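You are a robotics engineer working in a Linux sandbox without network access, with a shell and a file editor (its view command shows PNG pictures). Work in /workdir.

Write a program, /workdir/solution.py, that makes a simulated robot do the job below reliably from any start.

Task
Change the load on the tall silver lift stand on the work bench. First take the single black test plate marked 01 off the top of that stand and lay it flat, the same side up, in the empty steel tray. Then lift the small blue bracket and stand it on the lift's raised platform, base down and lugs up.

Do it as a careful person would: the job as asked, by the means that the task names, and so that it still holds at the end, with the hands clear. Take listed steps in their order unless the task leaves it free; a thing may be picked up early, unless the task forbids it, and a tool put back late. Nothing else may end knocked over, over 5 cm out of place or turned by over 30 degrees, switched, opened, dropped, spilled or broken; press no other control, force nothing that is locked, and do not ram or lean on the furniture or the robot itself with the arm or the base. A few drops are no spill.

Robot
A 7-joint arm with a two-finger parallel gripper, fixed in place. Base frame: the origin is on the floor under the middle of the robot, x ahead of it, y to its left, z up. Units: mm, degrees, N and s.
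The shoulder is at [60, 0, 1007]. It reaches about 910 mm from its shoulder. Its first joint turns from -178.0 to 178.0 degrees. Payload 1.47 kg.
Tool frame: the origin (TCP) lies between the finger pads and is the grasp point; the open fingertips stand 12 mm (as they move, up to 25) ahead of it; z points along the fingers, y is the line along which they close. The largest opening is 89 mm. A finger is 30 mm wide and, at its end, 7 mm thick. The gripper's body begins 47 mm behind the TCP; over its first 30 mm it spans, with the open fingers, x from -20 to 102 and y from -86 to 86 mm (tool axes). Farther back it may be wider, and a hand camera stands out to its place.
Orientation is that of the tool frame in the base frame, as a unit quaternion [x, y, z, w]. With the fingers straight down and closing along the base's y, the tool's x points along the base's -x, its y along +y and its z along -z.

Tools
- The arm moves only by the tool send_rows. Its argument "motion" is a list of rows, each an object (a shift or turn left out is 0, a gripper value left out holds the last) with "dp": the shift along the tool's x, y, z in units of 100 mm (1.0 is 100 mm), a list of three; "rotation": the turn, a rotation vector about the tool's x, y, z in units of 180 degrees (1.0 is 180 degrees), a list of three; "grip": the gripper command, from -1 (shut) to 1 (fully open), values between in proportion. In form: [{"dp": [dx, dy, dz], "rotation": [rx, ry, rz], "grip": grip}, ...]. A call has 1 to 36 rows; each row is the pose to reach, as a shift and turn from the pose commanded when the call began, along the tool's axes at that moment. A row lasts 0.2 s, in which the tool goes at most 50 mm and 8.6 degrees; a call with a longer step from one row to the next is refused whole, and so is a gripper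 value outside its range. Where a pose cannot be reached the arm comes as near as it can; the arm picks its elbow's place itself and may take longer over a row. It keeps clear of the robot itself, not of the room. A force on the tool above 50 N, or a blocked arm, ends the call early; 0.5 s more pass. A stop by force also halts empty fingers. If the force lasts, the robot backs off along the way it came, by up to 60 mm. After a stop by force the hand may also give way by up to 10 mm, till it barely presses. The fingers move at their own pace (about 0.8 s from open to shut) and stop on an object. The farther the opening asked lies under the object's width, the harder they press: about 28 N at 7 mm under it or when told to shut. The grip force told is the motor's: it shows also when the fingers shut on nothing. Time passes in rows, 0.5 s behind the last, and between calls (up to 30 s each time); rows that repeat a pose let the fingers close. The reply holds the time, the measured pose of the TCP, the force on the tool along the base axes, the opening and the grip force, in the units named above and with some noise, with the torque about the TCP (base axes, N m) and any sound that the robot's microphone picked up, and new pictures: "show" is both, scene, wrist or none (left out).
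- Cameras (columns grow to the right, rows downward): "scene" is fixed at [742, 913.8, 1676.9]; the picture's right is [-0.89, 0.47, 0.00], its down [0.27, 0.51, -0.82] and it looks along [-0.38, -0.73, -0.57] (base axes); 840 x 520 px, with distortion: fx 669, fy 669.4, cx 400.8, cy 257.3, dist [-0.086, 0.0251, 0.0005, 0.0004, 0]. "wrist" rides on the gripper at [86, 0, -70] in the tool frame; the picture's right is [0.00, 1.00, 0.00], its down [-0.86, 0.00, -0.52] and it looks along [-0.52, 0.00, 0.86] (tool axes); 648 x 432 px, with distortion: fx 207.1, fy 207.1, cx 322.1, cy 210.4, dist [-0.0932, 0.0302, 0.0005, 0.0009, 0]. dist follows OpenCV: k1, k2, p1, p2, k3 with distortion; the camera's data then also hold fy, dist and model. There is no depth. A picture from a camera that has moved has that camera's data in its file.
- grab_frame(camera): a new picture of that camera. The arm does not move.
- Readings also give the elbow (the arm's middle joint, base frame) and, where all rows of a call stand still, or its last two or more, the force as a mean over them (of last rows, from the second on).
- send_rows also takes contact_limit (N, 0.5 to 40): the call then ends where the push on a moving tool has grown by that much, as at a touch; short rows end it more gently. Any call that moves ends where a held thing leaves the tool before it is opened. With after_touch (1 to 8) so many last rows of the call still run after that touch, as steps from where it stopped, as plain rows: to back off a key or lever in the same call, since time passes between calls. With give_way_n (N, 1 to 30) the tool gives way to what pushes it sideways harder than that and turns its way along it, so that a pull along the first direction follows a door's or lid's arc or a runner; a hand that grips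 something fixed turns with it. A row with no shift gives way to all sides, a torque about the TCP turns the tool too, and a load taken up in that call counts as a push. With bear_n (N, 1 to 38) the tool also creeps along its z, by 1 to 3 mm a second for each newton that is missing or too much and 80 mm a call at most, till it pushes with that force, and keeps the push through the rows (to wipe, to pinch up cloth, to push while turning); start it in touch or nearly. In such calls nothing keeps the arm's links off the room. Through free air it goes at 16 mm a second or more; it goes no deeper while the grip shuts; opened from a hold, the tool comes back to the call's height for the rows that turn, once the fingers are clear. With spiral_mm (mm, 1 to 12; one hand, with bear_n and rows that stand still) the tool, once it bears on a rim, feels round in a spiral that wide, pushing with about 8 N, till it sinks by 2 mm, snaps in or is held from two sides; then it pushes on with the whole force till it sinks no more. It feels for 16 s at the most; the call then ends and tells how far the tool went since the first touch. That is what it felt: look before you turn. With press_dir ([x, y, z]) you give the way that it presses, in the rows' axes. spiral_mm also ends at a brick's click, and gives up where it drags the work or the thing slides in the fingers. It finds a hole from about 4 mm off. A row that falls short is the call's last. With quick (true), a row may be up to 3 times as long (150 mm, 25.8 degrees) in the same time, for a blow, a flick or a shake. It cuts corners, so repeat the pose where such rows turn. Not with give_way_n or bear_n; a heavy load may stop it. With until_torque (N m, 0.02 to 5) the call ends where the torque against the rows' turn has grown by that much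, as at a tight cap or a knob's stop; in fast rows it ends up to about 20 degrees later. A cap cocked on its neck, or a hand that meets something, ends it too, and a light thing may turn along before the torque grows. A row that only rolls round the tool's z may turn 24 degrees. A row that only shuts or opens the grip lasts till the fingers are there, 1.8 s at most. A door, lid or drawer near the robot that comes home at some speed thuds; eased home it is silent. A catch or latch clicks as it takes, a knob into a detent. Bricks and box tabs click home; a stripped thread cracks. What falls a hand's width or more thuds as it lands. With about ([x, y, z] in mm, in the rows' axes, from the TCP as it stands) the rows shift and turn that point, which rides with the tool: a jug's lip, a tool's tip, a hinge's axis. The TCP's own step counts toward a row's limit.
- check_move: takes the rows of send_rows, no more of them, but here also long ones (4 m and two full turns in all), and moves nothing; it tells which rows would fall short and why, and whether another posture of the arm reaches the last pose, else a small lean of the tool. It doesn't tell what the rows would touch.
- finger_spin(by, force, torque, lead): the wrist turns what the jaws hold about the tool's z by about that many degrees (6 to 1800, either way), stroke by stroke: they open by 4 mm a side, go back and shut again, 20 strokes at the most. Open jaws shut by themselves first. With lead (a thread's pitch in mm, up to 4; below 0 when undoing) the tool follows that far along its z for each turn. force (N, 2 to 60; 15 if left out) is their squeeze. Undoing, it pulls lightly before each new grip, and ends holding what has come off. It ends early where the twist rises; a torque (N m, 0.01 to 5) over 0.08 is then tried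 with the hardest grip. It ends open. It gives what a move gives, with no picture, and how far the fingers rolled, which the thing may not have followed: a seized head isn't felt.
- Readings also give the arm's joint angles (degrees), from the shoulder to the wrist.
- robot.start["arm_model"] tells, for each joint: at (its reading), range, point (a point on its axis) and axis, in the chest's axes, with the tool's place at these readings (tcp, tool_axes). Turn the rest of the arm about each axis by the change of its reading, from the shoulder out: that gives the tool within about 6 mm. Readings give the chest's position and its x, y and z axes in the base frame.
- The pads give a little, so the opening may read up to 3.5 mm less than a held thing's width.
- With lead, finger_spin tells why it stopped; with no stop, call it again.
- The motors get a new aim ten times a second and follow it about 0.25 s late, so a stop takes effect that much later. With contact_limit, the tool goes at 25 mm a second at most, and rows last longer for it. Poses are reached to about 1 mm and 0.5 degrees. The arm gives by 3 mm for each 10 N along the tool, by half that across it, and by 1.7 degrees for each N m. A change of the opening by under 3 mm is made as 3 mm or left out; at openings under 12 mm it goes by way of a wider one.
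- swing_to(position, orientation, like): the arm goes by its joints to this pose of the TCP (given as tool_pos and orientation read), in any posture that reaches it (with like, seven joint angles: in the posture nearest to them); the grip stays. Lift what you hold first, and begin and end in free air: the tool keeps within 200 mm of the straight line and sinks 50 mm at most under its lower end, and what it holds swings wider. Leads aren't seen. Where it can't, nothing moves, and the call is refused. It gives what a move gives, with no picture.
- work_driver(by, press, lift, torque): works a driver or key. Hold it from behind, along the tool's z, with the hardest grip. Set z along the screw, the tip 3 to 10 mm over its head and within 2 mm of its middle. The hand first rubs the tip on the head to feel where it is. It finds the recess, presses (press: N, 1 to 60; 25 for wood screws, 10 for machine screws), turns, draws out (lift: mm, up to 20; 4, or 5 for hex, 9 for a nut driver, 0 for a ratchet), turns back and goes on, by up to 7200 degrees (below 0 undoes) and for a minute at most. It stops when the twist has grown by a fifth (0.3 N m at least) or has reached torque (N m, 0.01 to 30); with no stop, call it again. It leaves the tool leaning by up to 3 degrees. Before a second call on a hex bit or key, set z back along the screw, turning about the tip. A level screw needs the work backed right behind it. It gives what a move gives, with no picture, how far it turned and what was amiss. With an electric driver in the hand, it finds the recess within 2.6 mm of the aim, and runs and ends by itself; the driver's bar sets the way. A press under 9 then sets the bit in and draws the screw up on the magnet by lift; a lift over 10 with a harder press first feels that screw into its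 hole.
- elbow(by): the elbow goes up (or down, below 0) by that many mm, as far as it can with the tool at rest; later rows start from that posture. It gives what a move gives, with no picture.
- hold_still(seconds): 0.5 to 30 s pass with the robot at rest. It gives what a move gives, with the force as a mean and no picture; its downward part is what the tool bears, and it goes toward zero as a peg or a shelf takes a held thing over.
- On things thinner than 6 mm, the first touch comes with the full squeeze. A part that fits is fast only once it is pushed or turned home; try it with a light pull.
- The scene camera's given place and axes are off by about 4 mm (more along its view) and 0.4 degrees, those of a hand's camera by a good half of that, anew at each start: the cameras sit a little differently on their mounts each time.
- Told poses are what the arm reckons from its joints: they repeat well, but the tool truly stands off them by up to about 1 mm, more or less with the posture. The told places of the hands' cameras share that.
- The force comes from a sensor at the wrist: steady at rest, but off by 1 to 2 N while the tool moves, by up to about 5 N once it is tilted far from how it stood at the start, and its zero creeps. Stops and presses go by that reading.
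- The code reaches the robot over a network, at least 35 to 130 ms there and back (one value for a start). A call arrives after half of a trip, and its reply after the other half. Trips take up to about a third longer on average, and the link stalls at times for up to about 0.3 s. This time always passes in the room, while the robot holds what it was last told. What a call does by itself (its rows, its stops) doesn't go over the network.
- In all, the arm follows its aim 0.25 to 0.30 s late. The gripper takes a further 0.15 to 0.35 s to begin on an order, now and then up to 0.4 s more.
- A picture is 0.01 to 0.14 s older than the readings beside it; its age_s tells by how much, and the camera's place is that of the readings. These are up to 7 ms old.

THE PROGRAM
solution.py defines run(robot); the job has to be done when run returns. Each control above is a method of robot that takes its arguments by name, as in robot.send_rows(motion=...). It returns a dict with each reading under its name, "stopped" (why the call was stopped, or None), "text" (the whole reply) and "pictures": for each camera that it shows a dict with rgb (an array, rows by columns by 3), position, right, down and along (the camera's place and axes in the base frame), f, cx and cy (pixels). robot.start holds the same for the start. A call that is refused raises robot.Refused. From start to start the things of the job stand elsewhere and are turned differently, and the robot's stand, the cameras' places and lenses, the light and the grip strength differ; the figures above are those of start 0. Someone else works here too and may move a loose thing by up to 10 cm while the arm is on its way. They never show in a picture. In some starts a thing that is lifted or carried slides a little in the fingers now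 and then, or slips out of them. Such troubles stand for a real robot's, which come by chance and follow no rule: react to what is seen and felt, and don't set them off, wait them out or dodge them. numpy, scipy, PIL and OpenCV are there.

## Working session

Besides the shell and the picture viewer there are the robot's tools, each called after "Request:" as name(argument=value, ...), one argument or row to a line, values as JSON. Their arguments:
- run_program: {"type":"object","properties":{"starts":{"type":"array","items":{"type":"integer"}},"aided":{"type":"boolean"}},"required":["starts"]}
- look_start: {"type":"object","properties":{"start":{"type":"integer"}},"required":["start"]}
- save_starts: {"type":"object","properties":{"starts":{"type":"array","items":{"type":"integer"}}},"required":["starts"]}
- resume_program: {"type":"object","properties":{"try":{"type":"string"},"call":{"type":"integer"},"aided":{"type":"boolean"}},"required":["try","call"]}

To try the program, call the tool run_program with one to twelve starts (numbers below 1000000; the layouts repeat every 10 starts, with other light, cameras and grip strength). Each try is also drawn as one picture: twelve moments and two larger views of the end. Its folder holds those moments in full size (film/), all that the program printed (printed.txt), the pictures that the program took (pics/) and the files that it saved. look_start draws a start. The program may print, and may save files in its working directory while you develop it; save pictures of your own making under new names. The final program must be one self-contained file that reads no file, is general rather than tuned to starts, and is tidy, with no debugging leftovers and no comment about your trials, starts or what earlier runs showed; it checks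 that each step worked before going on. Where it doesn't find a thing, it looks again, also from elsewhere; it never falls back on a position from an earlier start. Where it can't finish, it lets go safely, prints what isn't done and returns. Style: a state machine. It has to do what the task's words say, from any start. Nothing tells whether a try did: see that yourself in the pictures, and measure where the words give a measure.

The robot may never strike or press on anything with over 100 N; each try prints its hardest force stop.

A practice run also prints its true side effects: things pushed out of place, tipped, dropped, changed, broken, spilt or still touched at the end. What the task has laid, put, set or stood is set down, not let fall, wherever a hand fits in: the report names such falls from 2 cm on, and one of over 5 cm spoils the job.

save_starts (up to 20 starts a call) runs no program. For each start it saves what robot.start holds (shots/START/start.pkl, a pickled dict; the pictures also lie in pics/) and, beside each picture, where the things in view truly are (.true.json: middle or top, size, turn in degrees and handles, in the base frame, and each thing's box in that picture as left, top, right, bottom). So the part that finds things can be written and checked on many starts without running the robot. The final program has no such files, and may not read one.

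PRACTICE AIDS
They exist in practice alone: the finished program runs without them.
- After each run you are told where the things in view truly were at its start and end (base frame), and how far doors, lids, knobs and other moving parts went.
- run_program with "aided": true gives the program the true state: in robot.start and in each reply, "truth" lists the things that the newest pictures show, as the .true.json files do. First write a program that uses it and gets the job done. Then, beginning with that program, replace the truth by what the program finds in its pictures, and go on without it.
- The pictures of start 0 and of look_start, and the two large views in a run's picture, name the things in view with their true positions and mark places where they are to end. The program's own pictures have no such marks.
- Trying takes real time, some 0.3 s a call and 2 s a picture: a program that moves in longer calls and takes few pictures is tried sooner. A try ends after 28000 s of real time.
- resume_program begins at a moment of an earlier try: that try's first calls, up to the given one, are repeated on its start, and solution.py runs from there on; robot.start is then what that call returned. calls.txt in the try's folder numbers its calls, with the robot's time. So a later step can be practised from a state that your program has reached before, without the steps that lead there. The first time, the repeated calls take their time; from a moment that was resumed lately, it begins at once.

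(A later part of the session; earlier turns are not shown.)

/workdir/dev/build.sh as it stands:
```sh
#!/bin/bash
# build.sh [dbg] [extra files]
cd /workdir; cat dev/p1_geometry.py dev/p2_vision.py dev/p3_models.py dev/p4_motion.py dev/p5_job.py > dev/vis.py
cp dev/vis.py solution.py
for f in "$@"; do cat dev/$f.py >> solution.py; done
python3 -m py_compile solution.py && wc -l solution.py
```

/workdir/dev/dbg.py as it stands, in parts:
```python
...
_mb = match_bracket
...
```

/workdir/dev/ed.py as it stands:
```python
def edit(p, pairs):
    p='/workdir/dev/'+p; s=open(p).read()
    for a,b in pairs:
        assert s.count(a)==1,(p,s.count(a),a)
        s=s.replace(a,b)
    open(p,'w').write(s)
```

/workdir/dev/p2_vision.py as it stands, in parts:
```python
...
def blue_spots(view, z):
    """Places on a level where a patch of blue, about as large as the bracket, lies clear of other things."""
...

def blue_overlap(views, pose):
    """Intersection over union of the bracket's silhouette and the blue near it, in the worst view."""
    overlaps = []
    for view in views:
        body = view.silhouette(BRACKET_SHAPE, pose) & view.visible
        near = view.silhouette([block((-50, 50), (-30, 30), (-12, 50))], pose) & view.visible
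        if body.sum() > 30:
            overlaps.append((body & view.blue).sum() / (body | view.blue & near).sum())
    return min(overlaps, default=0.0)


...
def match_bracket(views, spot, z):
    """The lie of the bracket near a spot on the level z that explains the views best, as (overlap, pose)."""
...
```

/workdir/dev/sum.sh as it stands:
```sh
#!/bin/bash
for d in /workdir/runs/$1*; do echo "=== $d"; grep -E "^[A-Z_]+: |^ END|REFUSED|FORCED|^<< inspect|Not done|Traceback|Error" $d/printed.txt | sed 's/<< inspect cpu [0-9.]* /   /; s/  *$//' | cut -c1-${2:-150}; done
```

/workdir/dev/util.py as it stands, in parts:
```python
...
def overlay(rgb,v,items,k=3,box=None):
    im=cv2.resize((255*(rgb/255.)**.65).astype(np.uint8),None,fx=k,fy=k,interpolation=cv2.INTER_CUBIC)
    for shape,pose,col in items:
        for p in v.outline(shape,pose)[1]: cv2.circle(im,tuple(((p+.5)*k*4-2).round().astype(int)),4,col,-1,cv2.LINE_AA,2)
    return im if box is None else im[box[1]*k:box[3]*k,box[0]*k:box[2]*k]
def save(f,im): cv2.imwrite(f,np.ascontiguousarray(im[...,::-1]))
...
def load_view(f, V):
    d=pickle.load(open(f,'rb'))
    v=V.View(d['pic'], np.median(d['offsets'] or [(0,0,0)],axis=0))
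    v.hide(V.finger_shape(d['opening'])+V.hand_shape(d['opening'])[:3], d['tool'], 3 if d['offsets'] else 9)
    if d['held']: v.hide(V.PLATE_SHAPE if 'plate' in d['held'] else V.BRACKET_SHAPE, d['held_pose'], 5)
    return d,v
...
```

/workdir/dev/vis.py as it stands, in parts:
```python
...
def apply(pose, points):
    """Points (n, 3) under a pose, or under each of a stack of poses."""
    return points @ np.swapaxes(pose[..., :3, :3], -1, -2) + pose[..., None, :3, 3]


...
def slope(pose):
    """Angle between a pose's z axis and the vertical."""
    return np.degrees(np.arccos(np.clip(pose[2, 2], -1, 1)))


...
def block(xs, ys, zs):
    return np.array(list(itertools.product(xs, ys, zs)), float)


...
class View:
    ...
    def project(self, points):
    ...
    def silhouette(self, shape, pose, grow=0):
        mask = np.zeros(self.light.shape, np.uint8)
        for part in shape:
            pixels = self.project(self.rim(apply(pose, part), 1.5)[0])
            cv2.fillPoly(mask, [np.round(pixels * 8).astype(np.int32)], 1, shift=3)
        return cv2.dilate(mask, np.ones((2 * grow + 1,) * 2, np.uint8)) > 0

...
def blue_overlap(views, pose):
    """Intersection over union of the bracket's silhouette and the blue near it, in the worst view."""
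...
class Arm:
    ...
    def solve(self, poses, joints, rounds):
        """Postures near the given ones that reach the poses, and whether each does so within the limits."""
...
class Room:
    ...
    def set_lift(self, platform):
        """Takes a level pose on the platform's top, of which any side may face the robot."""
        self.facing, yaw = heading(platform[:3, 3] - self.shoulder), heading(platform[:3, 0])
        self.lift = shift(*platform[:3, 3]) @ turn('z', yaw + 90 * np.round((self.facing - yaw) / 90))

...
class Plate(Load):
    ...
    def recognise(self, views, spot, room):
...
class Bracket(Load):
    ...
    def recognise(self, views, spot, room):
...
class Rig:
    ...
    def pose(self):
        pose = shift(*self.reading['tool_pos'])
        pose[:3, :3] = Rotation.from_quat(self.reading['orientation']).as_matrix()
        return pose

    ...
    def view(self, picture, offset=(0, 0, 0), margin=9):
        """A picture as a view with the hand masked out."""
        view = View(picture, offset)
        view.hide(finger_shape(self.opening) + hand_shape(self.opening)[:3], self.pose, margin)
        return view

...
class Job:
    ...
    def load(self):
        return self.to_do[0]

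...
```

```bash
cd /workdir && dev/sum.sh 019 170
```

```text
=== /workdir/runs/019_start30
PICK: the test plate left the fingers
   the test plate [ 596.2  513.4 1215.5] yaw 46.9 slope 0.0 TRUE [705.0, 227.0, 902.0] -31.0 tilt 0 [900.0, 905.0]
INSPECT: the test plate is not there
   the test plate [ 596.2  513.4 1215.5] yaw 46.9 slope 0.0 TRUE [705.0, 227.0, 902.0] -31.0 tilt 0 [900.0, 905.0]
   the test plate [704.9 227.5 902.5] yaw 58.7 slope 0.0 TRUE [705.0, 227.0, 902.0] -31.0 tilt 0 [900.0, 905.0]
PICK: the test plate left the fingers
   the test plate [704.  228.4 902.5] yaw 60.5 slope 0.0 TRUE [704.0, 228.0, 902.0] -30.0 tilt 0 [900.0, 905.0]
PICK: the fingers did not close on the test plate
   the test plate [730.7 286.9 902.5] yaw 60.5 slope 0.0 TRUE [731.0, 286.0, 902.0] -30.0 tilt 0 [900.0, 905.0]
   the test plate [730.4 286.7 902.5] yaw 60.5 slope 0.0 TRUE [731.0, 286.0, 902.0] -30.0 tilt 0 [900.0, 905.0]
FORCED DROP the test plate row 7 of 17 at [472.  335.5 987.8]
CARRY: the test plate left the fingers
   the test plate [518.8 323.6 907.6] yaw 86.9 slope 8.2 TRUE [519.0, 324.0, 909.0] -3.0 tilt 8 [900.0, 917.0]
   the test plate [518.4 323.8 907.7] yaw -3.2 slope 8.5 TRUE [519.0, 324.0, 909.0] -3.0 tilt 8 [900.0, 917.0]
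LOWER: the test plate left the fingers
   the test plate [328.8 354.  905.5] yaw 24.2 slope 0.0 TRUE [329.0, 354.0, 906.0] -66.0 tilt 0 [904.0, 909.0]
   the blue bracket [532.9  88.4 900. ] yaw -11.6 slope 0.0 TRUE [533.0, 88.0, 919.0] 169.0 tilt 0 [900.0, 938.0]
FORCED DROP the blue bracket row 14 of 18 at [ 505.6  413.2 1282.3]
CARRY: the blue bracket left the fingers
   the blue bracket [515.6 402.7 900. ] yaw 38.7 slope 0.0 TRUE [516.0, 403.0, 919.0] -141.0 tilt 0 [900.0, 938.0]
    REFUSED swing_to it found no way there; nothing moved
 END {'SURVEY': 1, 'SEARCH': 1, 'INSPECT': 11, 'PICK': 8, 'CARRY': 4, 'LOWER': 3, 'CHECK': 2, 'REVIEW': 1} todo []
=== /workdir/runs/019_start36
FORCED DROP the test plate row 12 of 15 at [173.2 374.9 989.7]
CARRY: the test plate left the fingers
   the test plate [183.1 375.7 905.5] yaw 45.9 slope 0.0 TRUE [184.0, 376.0, 906.0] -44.0 tilt 0 [904.0, 909.0]
   the blue bracket [244.9 234.  900. ] yaw 40.2 slope 0.0 TRUE [245.0, 234.0, 919.0] -140.0 tilt 0 [900.0, 938.0]
FORCED DROP the blue bracket row 1 of 5 at [ 240.1  230.4 1090. ]
CARRY: the blue bracket left the fingers
   the blue bracket [246.2 232.1 900. ] yaw 27.8 slope 0.0 TRUE [247.0, 232.0, 919.0] -152.0 tilt 0 [900.0, 938.0]
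 END {'SURVEY': 1, 'INSPECT': 3, 'PICK': 4, 'CARRY': 3, 'LOWER': 2, 'CHECK': 2, 'REVIEW': 1} todo []
=== /workdir/runs/019_start37
FORCED DROP the test plate row 0 of 8 at [ 461.6  448.4 1257. ]
PICK: the test plate left the fingers
   the test plate [ 486.3  475.5 1216.1] yaw 46.9 slope 0.0 TRUE [487.0, 476.0, 1216.0] -43.0 tilt 0 [1213.0, 1218.0]
   the blue bracket [472.6 -51.4 900. ] yaw 118.8 slope 0.0 TRUE [472.0, -52.0, 919.0] -61.0 tilt 0 [900.0, 938.0]
FORCED DROP the blue bracket row 10 of 22 at [ 426.2  228.6 1182.3]
CARRY: the blue bracket left the fingers
   the blue bracket [425.7 275.  929.8] yaw -113.3 slope 135.9 TRUE [431.0, 286.0, 918.0] 67.0 tilt 135 [879.0, 956.0]
   the blue bracket [425.7 275.  929.8] yaw -113.3 slope 135.9 TRUE [431.0, 286.0, 918.0] 67.0 tilt 135 [879.0, 956.0]
INSPECT: the blue bracket is not there
   the blue bracket [425.7 275.  929.8] yaw -113.3 slope 135.9 TRUE [431.0, 286.0, 918.0] 67.0 tilt 135 [879.0, 956.0]
   the blue bracket [425.7 275.  929.8] yaw -113.3 slope 135.9 TRUE [431.0, 286.0, 918.0] 67.0 tilt 135 [879.0, 956.0]
INSPECT: the blue bracket is not there
   the blue bracket [425.7 275.  929.8] yaw -113.3 slope 135.9 TRUE [431.0, 286.0, 918.0] 67.0 tilt 135 [879.0, 956.0]
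INSPECT: the blue bracket is not there
   the blue bracket [425.7 275.  929.8] yaw -113.3 slope 135.9 TRUE [431.0, 286.0, 918.0] 67.0 tilt 135 [879.0, 956.0]
   the blue bracket [425.7 275.  929.8] yaw -113.3 slope 135.9 TRUE [431.0, 286.0, 918.0] 67.0 tilt 135 [879.0, 956.0]
INSPECT: the blue bracket is not there
   the blue bracket [425.7 275.  929.8] yaw -113.3 slope 135.9 TRUE [431.0, 286.0, 918.0] 67.0 tilt 135 [879.0, 956.0]
INSPECT: the blue bracket is not there
   the blue bracket [425.7 275.  929.8] yaw -113.3 slope 135.9 TRUE [431.0, 286.0, 918.0] 67.0 tilt 135 [879.0, 956.0]
   the blue bracket [425.7 275.  929.8] yaw -113.3 slope 135.9 TRUE [431.0, 286.0, 918.0] 67.0 tilt 135 [879.0, 956.0]
INSPECT: the blue bracket is not there
   the blue bracket [425.7 275.  929.8] yaw -113.3 slope 135.9 TRUE [431.0, 286.0, 918.0] 67.0 tilt 135 [879.0, 956.0]
INSPECT: the blue bracket is not there
   the blue bracket [425.7 275.  929.8] yaw -113.3 slope 135.9 TRUE [431.0, 286.0, 918.0] 67.0 tilt 135 [879.0, 956.0]
   the blue bracket [425.7 275.  929.8] yaw -113.3 slope 135.9 TRUE [431.0, 286.0, 918.0] 67.0 tilt 135 [879.0, 956.0]
INSPECT: the blue bracket is not there
   the blue bracket [425.7 275.  929.8] yaw -113.3 slope 135.9 TRUE [431.0, 286.0, 918.0] 67.0 tilt 135 [879.0, 956.0]
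INSPECT: the blue bracket is not there
   the blue bracket [425.7 275.  929.8] yaw -113.3 slope 135.9 TRUE [431.0, 286.0, 918.0] 67.0 tilt 135 [879.0, 956.0]
   the blue bracket [425.7 275.  929.8] yaw -113.3 slope 135.9 TRUE [431.0, 286.0, 918.0] 67.0 tilt 135 [879.0, 956.0]
INSPECT: the blue bracket is not there
   the blue bracket [425.7 275.  929.8] yaw -113.3 slope 135.9 TRUE [431.0, 286.0, 918.0] 67.0 tilt 135 [879.0, 956.0]
INSPECT: the blue bracket is not there
   the blue bracket [425.7 275.  929.8] yaw -113.3 slope 135.9 TRUE [431.0, 286.0, 918.0] 67.0 tilt 135 [879.0, 956.0]
   the blue bracket [425.7 275.  929.8] yaw -113.3 slope 135.9 TRUE [431.0, 286.0, 918.0] 67.0 tilt 135 [879.0, 956.0]
INSPECT: the blue bracket is not there
   the blue bracket [425.7 275.  929.8] yaw -113.3 slope 135.9 TRUE [431.0, 286.0, 918.0] 67.0 tilt 135 [879.0, 956.0]
INSPECT: the blue bracket is not there
   the blue bracket [425.7 275.  929.8] yaw -113.3 slope 135.9 TRUE [431.0, 286.0, 918.0] 67.0 tilt 135 [879.0, 956.0]
   the blue bracket [425.7 275.  929.8] yaw -113.3 slope 135.9 TRUE [431.0, 286.0, 918.0] 67.0 tilt 135 [879.0, 956.0]
INSPECT: the blue bracket is not there
   the blue bracket [425.7 275.  929.8] yaw -113.3 slope 135.9 TRUE [431.0, 286.0, 918.0] 67.0 tilt 135 [879.0, 956.0]
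INSPECT: the blue bracket is not there
   the blue bracket [425.7 275.  929.8] yaw -113.3 slope 135.9 TRUE [431.0, 286.0, 918.0] 67.0 tilt 135 [879.0, 956.0]
   the blue bracket [425.7 275.  929.8] yaw -113.3 slope 135.9 TRUE [431.0, 286.0, 918.0] 67.0 tilt 135 [879.0, 956.0]
INSPECT: the blue bracket is not there
   the blue bracket [425.7 275.  929.8] yaw -113.3 slope 135.9 TRUE [431.0, 286.0, 918.0] 67.0 tilt 135 [879.0, 956.0]
INSPECT: the blue bracket is not there
   the blue bracket [425.7 275.  929.8] yaw -113.3 slope 135.9 TRUE [431.0, 286.0, 918.0] 67.0 tilt 135 [879.0, 956.0]
   the blue bracket [425.7 275.  929.8] yaw -113.3 slope 135.9 TRUE [431.0, 286.0, 918.0] 67.0 tilt 135 [879.0, 956.0]
INSPECT: the blue bracket is not there
   the blue bracket [425.7 275.  929.8] yaw -113.3 slope 135.9 TRUE [431.0, 286.0, 918.0] 67.0 tilt 135 [879.0, 956.0]
INSPECT: the blue bracket is not there
   the blue bracket [425.7 275.  929.8] yaw -113.3 slope 135.9 TRUE [431.0, 286.0, 918.0] 67.0 tilt 135 [879.0, 956.0]
   the blue bracket [425.7 275.  929.8] yaw -113.3 slope 135.9 TRUE [431.0, 286.0, 918.0] 67.0 tilt 135 [879.0, 956.0]
INSPECT: the blue bracket is not there
   the blue bracket [425.7 275.  929.8] yaw -113.3 slope 135.9 TRUE [431.0, 286.0, 918.0] 67.0 tilt 135 [879.0, 956.0]
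INSPECT: the blue bracket is not there
   the blue bracket [425.7 275.  929.8] yaw -113.3 slope 135.9 TRUE [431.0, 286.0, 918.0] 67.0 tilt 135 [879.0, 956.0]
Not done: stand the blue bracket on the lift's platform. Last trouble: the blue bracket is not there
 END {'SURVEY': 1, 'SEARCH': 11, 'INSPECT': 35, 'PICK': 3, 'CARRY': 2, 'LOWER': 1, 'CHECK': 1} todo ['the blue bracket']
=== /workdir/runs/019_start38
FORCED DROP the test plate row 2 of 8 at [ 537.6  449.8 1261.1]
PICK: the test plate left the fingers
   the test plate [ 596.2  513.2 1215.7] yaw 47.0 slope 0.0 TRUE [430.0, 339.0, 906.0] -60.0 tilt 176 [900.0, 912.0]
INSPECT: the test plate is not there
   the test plate [ 596.2  513.2 1215.7] yaw 47.0 slope 0.0 TRUE [430.0, 339.0, 906.0] -60.0 tilt 176 [900.0, 912.0]
   the test plate [430.  339.2 905. ] yaw 29.9 slope 175.1 TRUE [430.0, 339.0, 906.0] -60.0 tilt 176 [900.0, 912.0]
   the test plate [453.8 198.7 902.5] yaw 11.6 slope 180.0 TRUE [454.0, 199.0, 902.0] -78.0 tilt 180 [900.0, 905.0]
   the test plate [451.3 203.2 902.5] yaw 28.0 slope 0.0 TRUE [451.0, 203.0, 902.0] 118.0 tilt 0 [900.0, 905.0]
   the blue bracket [320.9 270.2 900. ] yaw 146.3 slope 0.0 TRUE [321.0, 270.0, 919.0] -34.0 tilt 0 [900.0, 938.0]
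FORCED DROP the blue bracket row 5 of 10 at [ 583.3  499.8 1273.3]
CARRY: the blue bracket left the fingers
   the blue bracket [321.8 270.8 900. ] yaw 146.3 slope 0.0 TRUE [609.0, 335.0, 919.0] 75.0 tilt 0 [900.0, 938.0]
INSPECT: the blue bracket is not there
   the blue bracket [609.  333.8 900. ] yaw 74.4 slope 0.0 TRUE [609.0, 335.0, 919.0] 75.0 tilt 0 [900.0, 938.0]
   the blue bracket [608.4 335.  900. ] yaw 74.7 slope 0.0 TRUE [609.0, 335.0, 919.0] 75.0 tilt 0 [900.0, 938.0]
 END {'SURVEY': 1, 'SEARCH': 1, 'INSPECT': 9, 'PICK': 6, 'CARRY': 6, 'FIND_TRAY': 1, 'LOWER': 4, 'CHECK': 2, 'REVIEW': 1} todo []
=== /workdir/runs/019_start39
FORCED DROP the test plate row 3 of 8 at [ 487.3  329.  1262.5]
PICK: the test plate left the fingers
   the test plate [ 560.7  408.2 1215.8] yaw 47.2 slope 0.0 TRUE [400.0, 73.0, 902.0] -50.0 tilt 180 [900.0, 905.0]
INSPECT: the test plate is not there
   the test plate [ 560.7  408.2 1215.8] yaw 47.2 slope 0.0 TRUE [400.0, 73.0, 902.0] -50.0 tilt 180 [900.0, 905.0]
   the test plate [ 560.7  408.2 1215.8] yaw 47.2 slope 0.0 TRUE [400.0, 73.0, 902.0] -50.0 tilt 180 [900.0, 905.0]
INSPECT: the test plate is not there
   the test plate [ 560.7  408.2 1215.8] yaw 47.2 slope 0.0 TRUE [400.0, 73.0, 902.0] -50.0 tilt 180 [900.0, 905.0]
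INSPECT: the test plate is not there
   the test plate [400.4  73.5 902.5] yaw 40.1 slope 180.0 TRUE [400.0, 73.0, 902.0] -50.0 tilt 180 [900.0, 905.0]
CARRY: the test plate left the fingers
   the test plate [112.1 339.7 902.5] yaw 67.6 slope 0.0 TRUE [113.0, 339.0, 902.0] 67.0 tilt 0 [900.0, 905.0]
   the test plate [112.5 340.  902.5] yaw 67.6 slope 0.0 TRUE [113.0, 339.0, 902.0] 67.0 tilt 0 [900.0, 905.0]
   the blue bracket [353.8  35.6 900. ] yaw 123.0 slope 0.0 TRUE [354.0, 35.0, 919.0] -57.0 tilt 0 [900.0, 938.0]
FORCED DROP the blue bracket row 11 of 17 at [ 410.5  162.1 1133.4]
CARRY: the blue bracket left the fingers
   the blue bracket [390.6 113.6 900. ] yaw 101.5 slope 0.0 TRUE [391.0, 113.0, 919.0] -78.0 tilt 0 [900.0, 938.0]
   the blue bracket [391.  114.2 900. ] yaw 101.5 slope 0.0 TRUE [391.0, 113.0, 919.0] -78.0 tilt 0 [900.0, 938.0]
CARRY: the blue bracket left the fingers
   the blue bracket [282.3 165.2 914. ] yaw 1.6 slope 90.0 TRUE [285.0, 146.0, 914.0] -178.0 tilt 90 [900.0, 928.0]
   the blue bracket [283.3 164.5 914. ] yaw 2.1 slope 90.0 TRUE [285.0, 146.0, 914.0] -178.0 tilt 90 [900.0, 928.0]
 END {'SURVEY': 1, 'SEARCH': 1, 'INSPECT': 12, 'PICK': 6, 'CARRY': 5, 'LOWER': 2, 'CHECK': 2, 'REVIEW': 1} todo []
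=== /workdir/runs/019_start41
FORCED DROP the test plate row 5 of 8 at [ 474.1  313.  1263.6]
PICK: the test plate left the fingers
   the test plate [485.6 326.2 902.5] yaw 39.4 slope 0.0 TRUE [486.0, 327.0, 902.0] -51.0 tilt 0 [900.0, 905.0]
   the blue bracket [331.6 132.7 900. ] yaw 26.2 slope 0.0 TRUE [332.0, 133.0, 919.0] 26.0 tilt 0 [900.0, 938.0]
FORCED DROP the blue bracket row 0 of 5 at [ 325.8  129.5 1064. ]
CARRY: the blue bracket left the fingers
   the blue bracket [325.4 147.5 900. ] yaw 32.3 slope 0.0 TRUE [326.0, 148.0, 919.0] 32.0 tilt 0 [900.0, 938.0]
    REFUSED swing_to it found no way there; nothing moved
 END {'SURVEY': 1, 'INSPECT': 3, 'PICK': 4, 'CARRY': 3, 'LOWER': 2, 'CHECK': 2, 'REVIEW': 1} todo []
```

View /workdir/runs/019_start37/film.png

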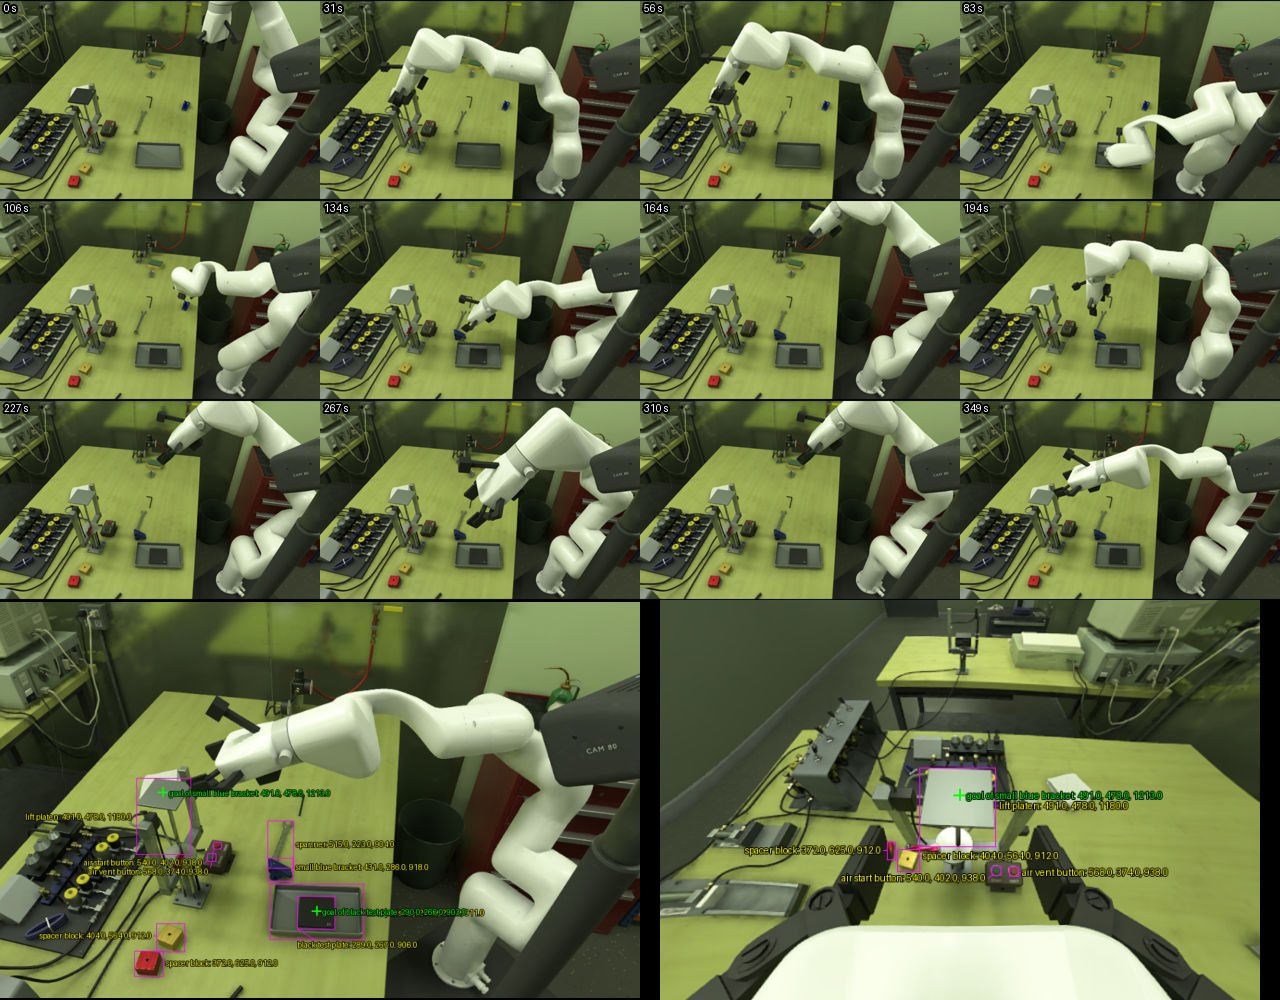

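```bash
cd /workdir && grep -nE "view|match_bracket|^>> |^[A-Z]+:" runs/019_start37/printed.txt | sed -n 28,75p | cut -c1-150; cat dev/pv.py
```

```text
113:>> inspect
116:    view 015 
118:    view 016 
121:      match_bracket 0.78 [425.7 275.  929.8] yaw -113.3 slope 135.9
123:>> inspect
125:    view 017 
127:    view 018 
130:      match_bracket 0.41 [425.5 274.9 929.7] yaw -113.3 slope 135.9
132:INSPECT: the blue bracket is not there
133:>> inspect
135:>> search
137:    view 019 
139:    view 020 
143:>> inspect
145:    view 021 
147:    view 022 
150:      match_bracket 0.39 [425.6 274.5 930. ] yaw -113.4 slope 135.9
152:INSPECT: the blue bracket is not there
153:>> inspect
156:    view 023 
158:    view 024 
160:INSPECT: the blue bracket is not there
161:>> inspect
163:>> search
165:    view 025 
167:    view 026 
171:>> inspect
173:    view 027 
175:    view 028 
178:      match_bracket 0.42 [425.2 273.9 930.9] yaw -113.5 slope 131.4
180:INSPECT: the blue bracket is not there
181:>> inspect
184:    view 029 
186:    view 030 
188:INSPECT: the blue bracket is not there
189:>> inspect
191:>> search
193:    view 031 
195:    view 032 
199:>> inspect
201:    view 033 
203:    view 034 
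206:      match_bracket 0.39 [425.7 274.6 929.7] yaw -113.4 slope 136.0
208:INSPECT: the blue bracket is not there
209:>> inspect
212:    view 035 
214:    view 036 
216:INSPECT: the blue bracket is not there
"""pv.py out cols scale pkl...: montage of saved views"""
import sys,pickle,cv2,numpy as np
out=sys.argv[1]; cols=int(sys.argv[2]); sc=float(sys.argv[3]); T=[]
for f in sys.argv[4:]:
    d=pickle.load(open(f,'rb')); i=np.ascontiguousarray(d['pic']['rgb'][...,::-1]); i=cv2.resize(i,(int(648*sc),int(432*sc)),interpolation=cv2.INTER_CUBIC if sc>1 else cv2.INTER_AREA)
    cv2.putText(i,f[-22:]+' '+'/'.join(d['state']),(4,14),0,0.42,(255,0,255),1); T.append(i)
while len(T)%cols: T.append(np.zeros_like(T[0]))
cv2.imwrite(out,np.vstack([np.hstack(T[k:k+cols]) for k in range(0,len(T),cols)]))
```

```bash
cd /workdir/dev && python3 - <<'E'
import sys; sys.path.insert(0,'/workdir/dev')
from util import *; import vis as V
T=[]
for n in (15,16,17,18):
    d,v=load_view(f'/workdir/runs/019_start37/v_{n:03d}.pkl',V)
    if n==15: d17,_=load_view('/workdir/runs/019_start37/v_017.pkl',V); pose=d17['bracket']
    c=v.project(pose[None,:3,3])[0].astype(int); box=(max(c[0]-90,0),max(c[1]-75,0),max(c[0]-90,0)+180,max(c[1]-75,0)+150)
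    a=overlay(d['pic']['rgb'],v,[(V.BRACKET_SHAPE,pose,(255,0,255))],2,box)
    m=np.dstack([v.blue*255,v.silhouette(V.BRACKET_SHAPE,pose)*255,v.silhouette([V.block((-50, 50), (-30, 30), (-12, 50))], pose)*120]).astype(np.uint8)
    m=cv2.resize(m[box[1]:box[3],box[0]:box[2]],None,fx=2,fy=2,interpolation=0)
    print(n,V.blue_overlap([v],pose),d['tool'][:3,3])
    T.append(np.vstack([a,m]))
save('/tmp/a.png',np.hstack(T))
E
```

```text
15 0.8967156439066551 [ 395.8  207.7 1004.6]
16 0.8231682357756857 [ 452.2  242.1 1010.1]
17 0.8679245283018868 [ 390.2  248.2 1033.6]
18 0.4513788098693759 [ 444.6  290.3 1039.5]
```

View /tmp/a.png

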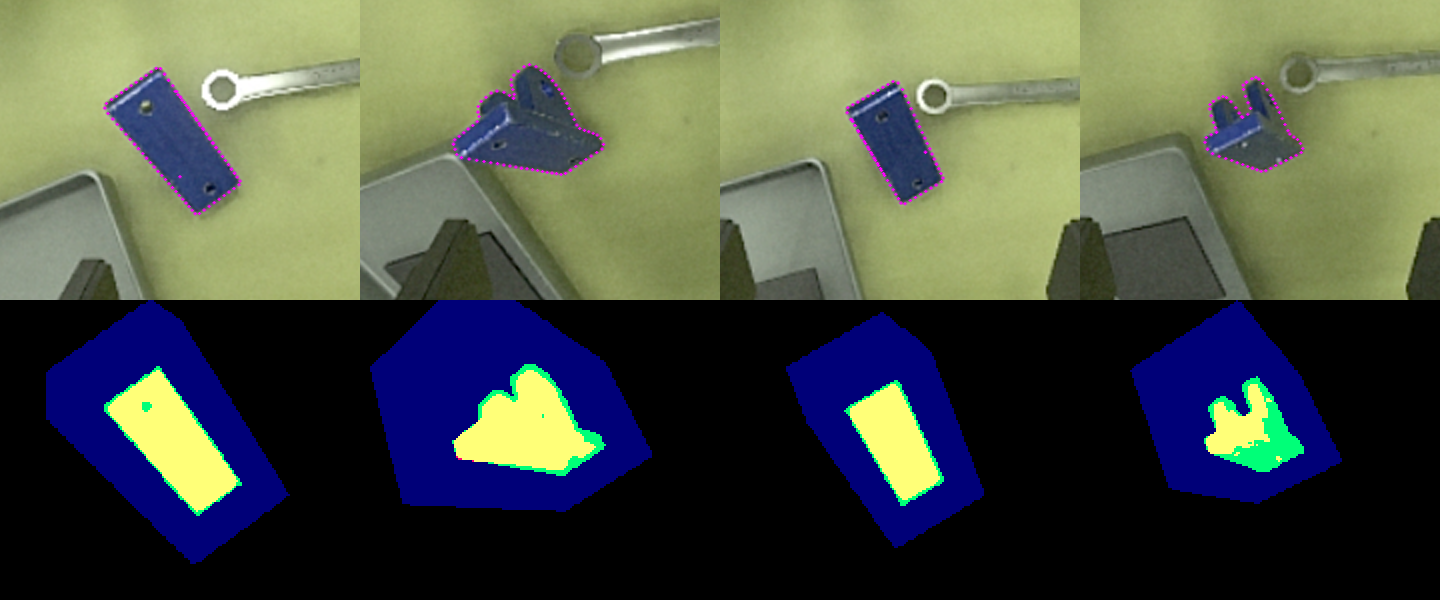

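```bash
cd /workdir/dev && python3 - <<'E'
from ed import edit
edit('p2_vision.py',[('''    """Intersection over union of the bracket's silhouette and the blue near it, in the worst view."""
    overlaps = []
''','''    """Intersection over union of the bracket's silhouette and the blue near it, in the worst view.

    A glossy face looks grey from a low angle, so what is neither blue nor bench counts in part.
    """
    overlaps = []
'''),
('''            overlaps.append((body & view.blue).sum() / (body | view.blue & near).sum())
''','''            likeness = np.where(view.blue[body], 1, GREY * ~view.bench[body])
            overlaps.append(likeness.sum() / (body | view.blue & near).sum())
'''),
('def blue_overlap(','GREY = 0.5\ndef blue_overlap(')])
E
./build.sh && cat > t_rec.py <<'E'
import sys; sys.path.insert(0,'/workdir/dev')
from util import *; import vis as V, re, os
V.GREY=float(sys.argv[1])
st = pickle.load(open('/workdir/shots/0/start.pkl','rb'))
class R: start = st
job = V.Job(R); room = job.room
res=[]; _mb=V.match_bracket; last=[None]
def mb(*a):
    last[0]=_mb(*a); return last[0]
V.match_bracket=mb
for run in sorted(glob.glob('/workdir/runs/01[34789]_*')):
    fs=sorted(glob.glob(run+'/v_*.pkl')); k=0; done=set()
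    while k<len(fs)-1:
        d=pickle.load(open(fs[k],'rb'))
        if d['state']!=['inspect']: k+=1; continue
        (d1,v1),(d2,v2)=load_view(fs[k],V),load_view(fs[k+1],V); k+=2
        if d2['state']!=['inspect']: k-=1; continue
        # point looked at
        A=sum(np.eye(3)-np.outer(v.axes[2],v.axes[2]) for v in (v1,v2)); b=sum((np.eye(3)-np.outer(v.axes[2],v.axes[2]))@v.origin for v in (v1,v2)); spot=np.linalg.solve(A,b)
        t=d2['truth'].get('small blue bracket')
        key=(tuple(np.round(spot/15)),tuple(t['centre']) if t else 0)
        if key in done or t is None: continue
        done.add(key)
        room.set_lift(d2['lift']); room.tray=d2['tray']; last[0]=None
        job.bracket.recognise([v1,v2],spot,room)
        if last[0] is None: continue
        s,p=last[0]; c=V.apply(p,np.array([[0,0,19.]]))[0]
        err=np.linalg.norm(c-t['centre']); dt=abs(V.slope(p)-t['tilt'])
        res.append((s,err,dt,np.linalg.norm(spot-t['centre']),t['tilt'],os.path.basename(run),k-1))
ok=[r for r in res if r[1]<5 and r[2]<8]; bad=[r for r in res if r not in ok]
print('GREY',V.GREY,len(ok),'right; lowest'); [print('  %.2f err %.1f dt %.1f off %.0f tilt %d %s %d'%r) for r in sorted(ok)[:7]]
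print(len(bad),'wrong; highest'); [print('  %.2f err %.1f dt %.1f off %.0f tilt %d %s %d'%r) for r in sorted(bad)[::-1][:14]]
E
(python3 t_rec.py 0 > /tmp/r0.txt 2>&1 &); python3 t_rec.py 0.6 > /tmp/r1.txt 2>&1; sleep 10; cat /tmp/r0.txt /tmp/r1.txt
```

```text
1564 solution.py
GREY 0.0 82 right; lowest
  0.39 err 2.0 dt 0.9 off 5 tilt 135 019_start37 21
  0.41 err 2.4 dt 0.9 off 16 tilt 135 019_start37 17
  0.67 err 1.3 dt 0.0 off 173 tilt 0 017_start33 7
  0.68 err 2.2 dt 0.0 off 142 tilt 90 019_start39 35
  0.70 err 0.3 dt 0.0 off 18 tilt 0 017_start30 76
  0.74 err 2.0 dt 0.0 off 205 tilt 0 017_start31 16
  0.75 err 0.6 dt 0.0 off 21 tilt 0 017_start30 46
2 wrong; highest
  0.83 err 3.5 dt 131.4 off 240 tilt 0 013_start12 13
  0.67 err 4.6 dt 131.4 off 238 tilt 0 019_start30 23
GREY 0.6 82 right; lowest
  0.69 err 2.0 dt 0.9 off 5 tilt 135 019_start37 21
  0.71 err 2.4 dt 0.9 off 16 tilt 135 019_start37 17
  0.84 err 2.2 dt 0.0 off 142 tilt 90 019_start39 35
  0.85 err 0.4 dt 0.0 off 18 tilt 0 017_start30 76
  0.86 err 2.0 dt 0.0 off 205 tilt 0 017_start31 16
  0.87 err 1.3 dt 0.0 off 173 tilt 0 017_start33 7
  0.88 err 0.6 dt 0.0 off 21 tilt 0 017_start30 46
2 wrong; highest
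  0.89 err 3.5 dt 131.4 off 240 tilt 0 013_start12 13
  0.75 err 4.6 dt 131.4 off 238 tilt 0 019_start30 23
```

```bash
cd /workdir/dev && python3 - <<'E'
from ed import edit
edit('p2_vision.py',[('''    """Intersection over union of the bracket's silhouette and the blue near it, in the worst view.

    A glossy face looks grey from a low angle, so what is neither blue nor bench counts in part.
    """
''','''    """Intersection over union of the bracket's silhouette and the blue near it, as a mean over the views."""
'''),
('''            likeness = np.where(view.blue[body], 1, GREY * ~view.bench[body])
            overlaps.append(likeness.sum() / (body | view.blue & near).sum())
''','''            overlaps.append((body & view.blue).sum() / (body | view.blue & near).sum())
'''),
('GREY = 0.5\ndef blue_overlap(','def blue_overlap('),
("    return min(overlaps, default=0.0)\n","    return np.mean(overlaps or [0.0])\n")])
E
./build.sh && cat > t_neg.py <<'E'
import sys; sys.path.insert(0,'/workdir/dev')
from util import *; import vis as V, re, os
res=[]; t0=time.time()
for run in sorted(glob.glob('/workdir/runs/01[4789]_*')):
    fs=sorted(glob.glob(run+'/v_*.pkl')); k=0; done=[]
    while k<len(fs)-1 and time.time()-t0<400:
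        d=pickle.load(open(fs[k],'rb'))
        if d['state'] not in (['inspect'],['survey'],['search']): k+=1; continue
        (d1,v1),(d2,v2)=load_view(fs[k],V),load_view(fs[k+1],V); k+=2
        if d2['state']!=d['state']: k-=1; continue
        t=d2['truth'].get('small blue bracket')
        if t is None or t['centre'][2]>1000: continue
        for spot in V.blue_spots(v1,917):
            if np.linalg.norm(spot-t['centre'])<80 or np.linalg.norm(spot-(330,290,917))>600 or len(done)>2: continue
            done.append(spot); s,p=V.match_bracket([v1,v2],spot,900)
            res.append((s,*spot[:2],os.path.basename(run),k-1,d['state'][0]))
print(len(res)); [print('  %.2f at %.0f %.0f %s %d %s'%r) for r in sorted(res)[::-1][:10]]
E
(python3 t_rec.py 0 > /tmp/r0.txt 2>&1 &); python3 t_neg.py > /tmp/r1.txt 2>&1; sleep 45; cat /tmp/r0.txt /tmp/r1.txt
```

```text
1559 solution.py
22
  0.44 at 642 745 019_start39 11 inspect
  0.42 at 646 742 017_start31 5 inspect
  0.42 at 572 768 019_start37 5 inspect
  0.38 at 571 815 019_start37 5 inspect
  0.28 at 833 590 019_start39 11 inspect
  0.28 at 762 659 019_start37 5 inspect
  0.27 at 733 691 019_start39 11 inspect
  0.25 at 554 561 017_start33 1 survey
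  0.24 at 646 768 017_start35 5 inspect
  0.23 at 607 780 019_start36 1 survey
```

```bash
sleep 60; cat /tmp/r0.txt
```

```text
GREY 0.0 82 right; lowest
  0.62 err 0.6 dt 3.6 off 5 tilt 135 019_start37 21
  0.63 err 0.8 dt 3.6 off 16 tilt 135 019_start37 17
  0.72 err 2.2 dt 0.0 off 142 tilt 90 019_start39 35
  0.78 err 1.3 dt 0.0 off 173 tilt 0 017_start33 7
  0.79 err 1.8 dt 0.0 off 175 tilt 0 017_start31 11
  0.81 err 2.0 dt 0.0 off 205 tilt 0 017_start31 16
  0.81 err 0.3 dt 0.0 off 18 tilt 0 017_start30 76
2 wrong; highest
  0.83 err 3.5 dt 131.4 off 240 tilt 0 013_start12 13
  0.72 err 4.6 dt 131.4 off 238 tilt 0 019_start30 23
```

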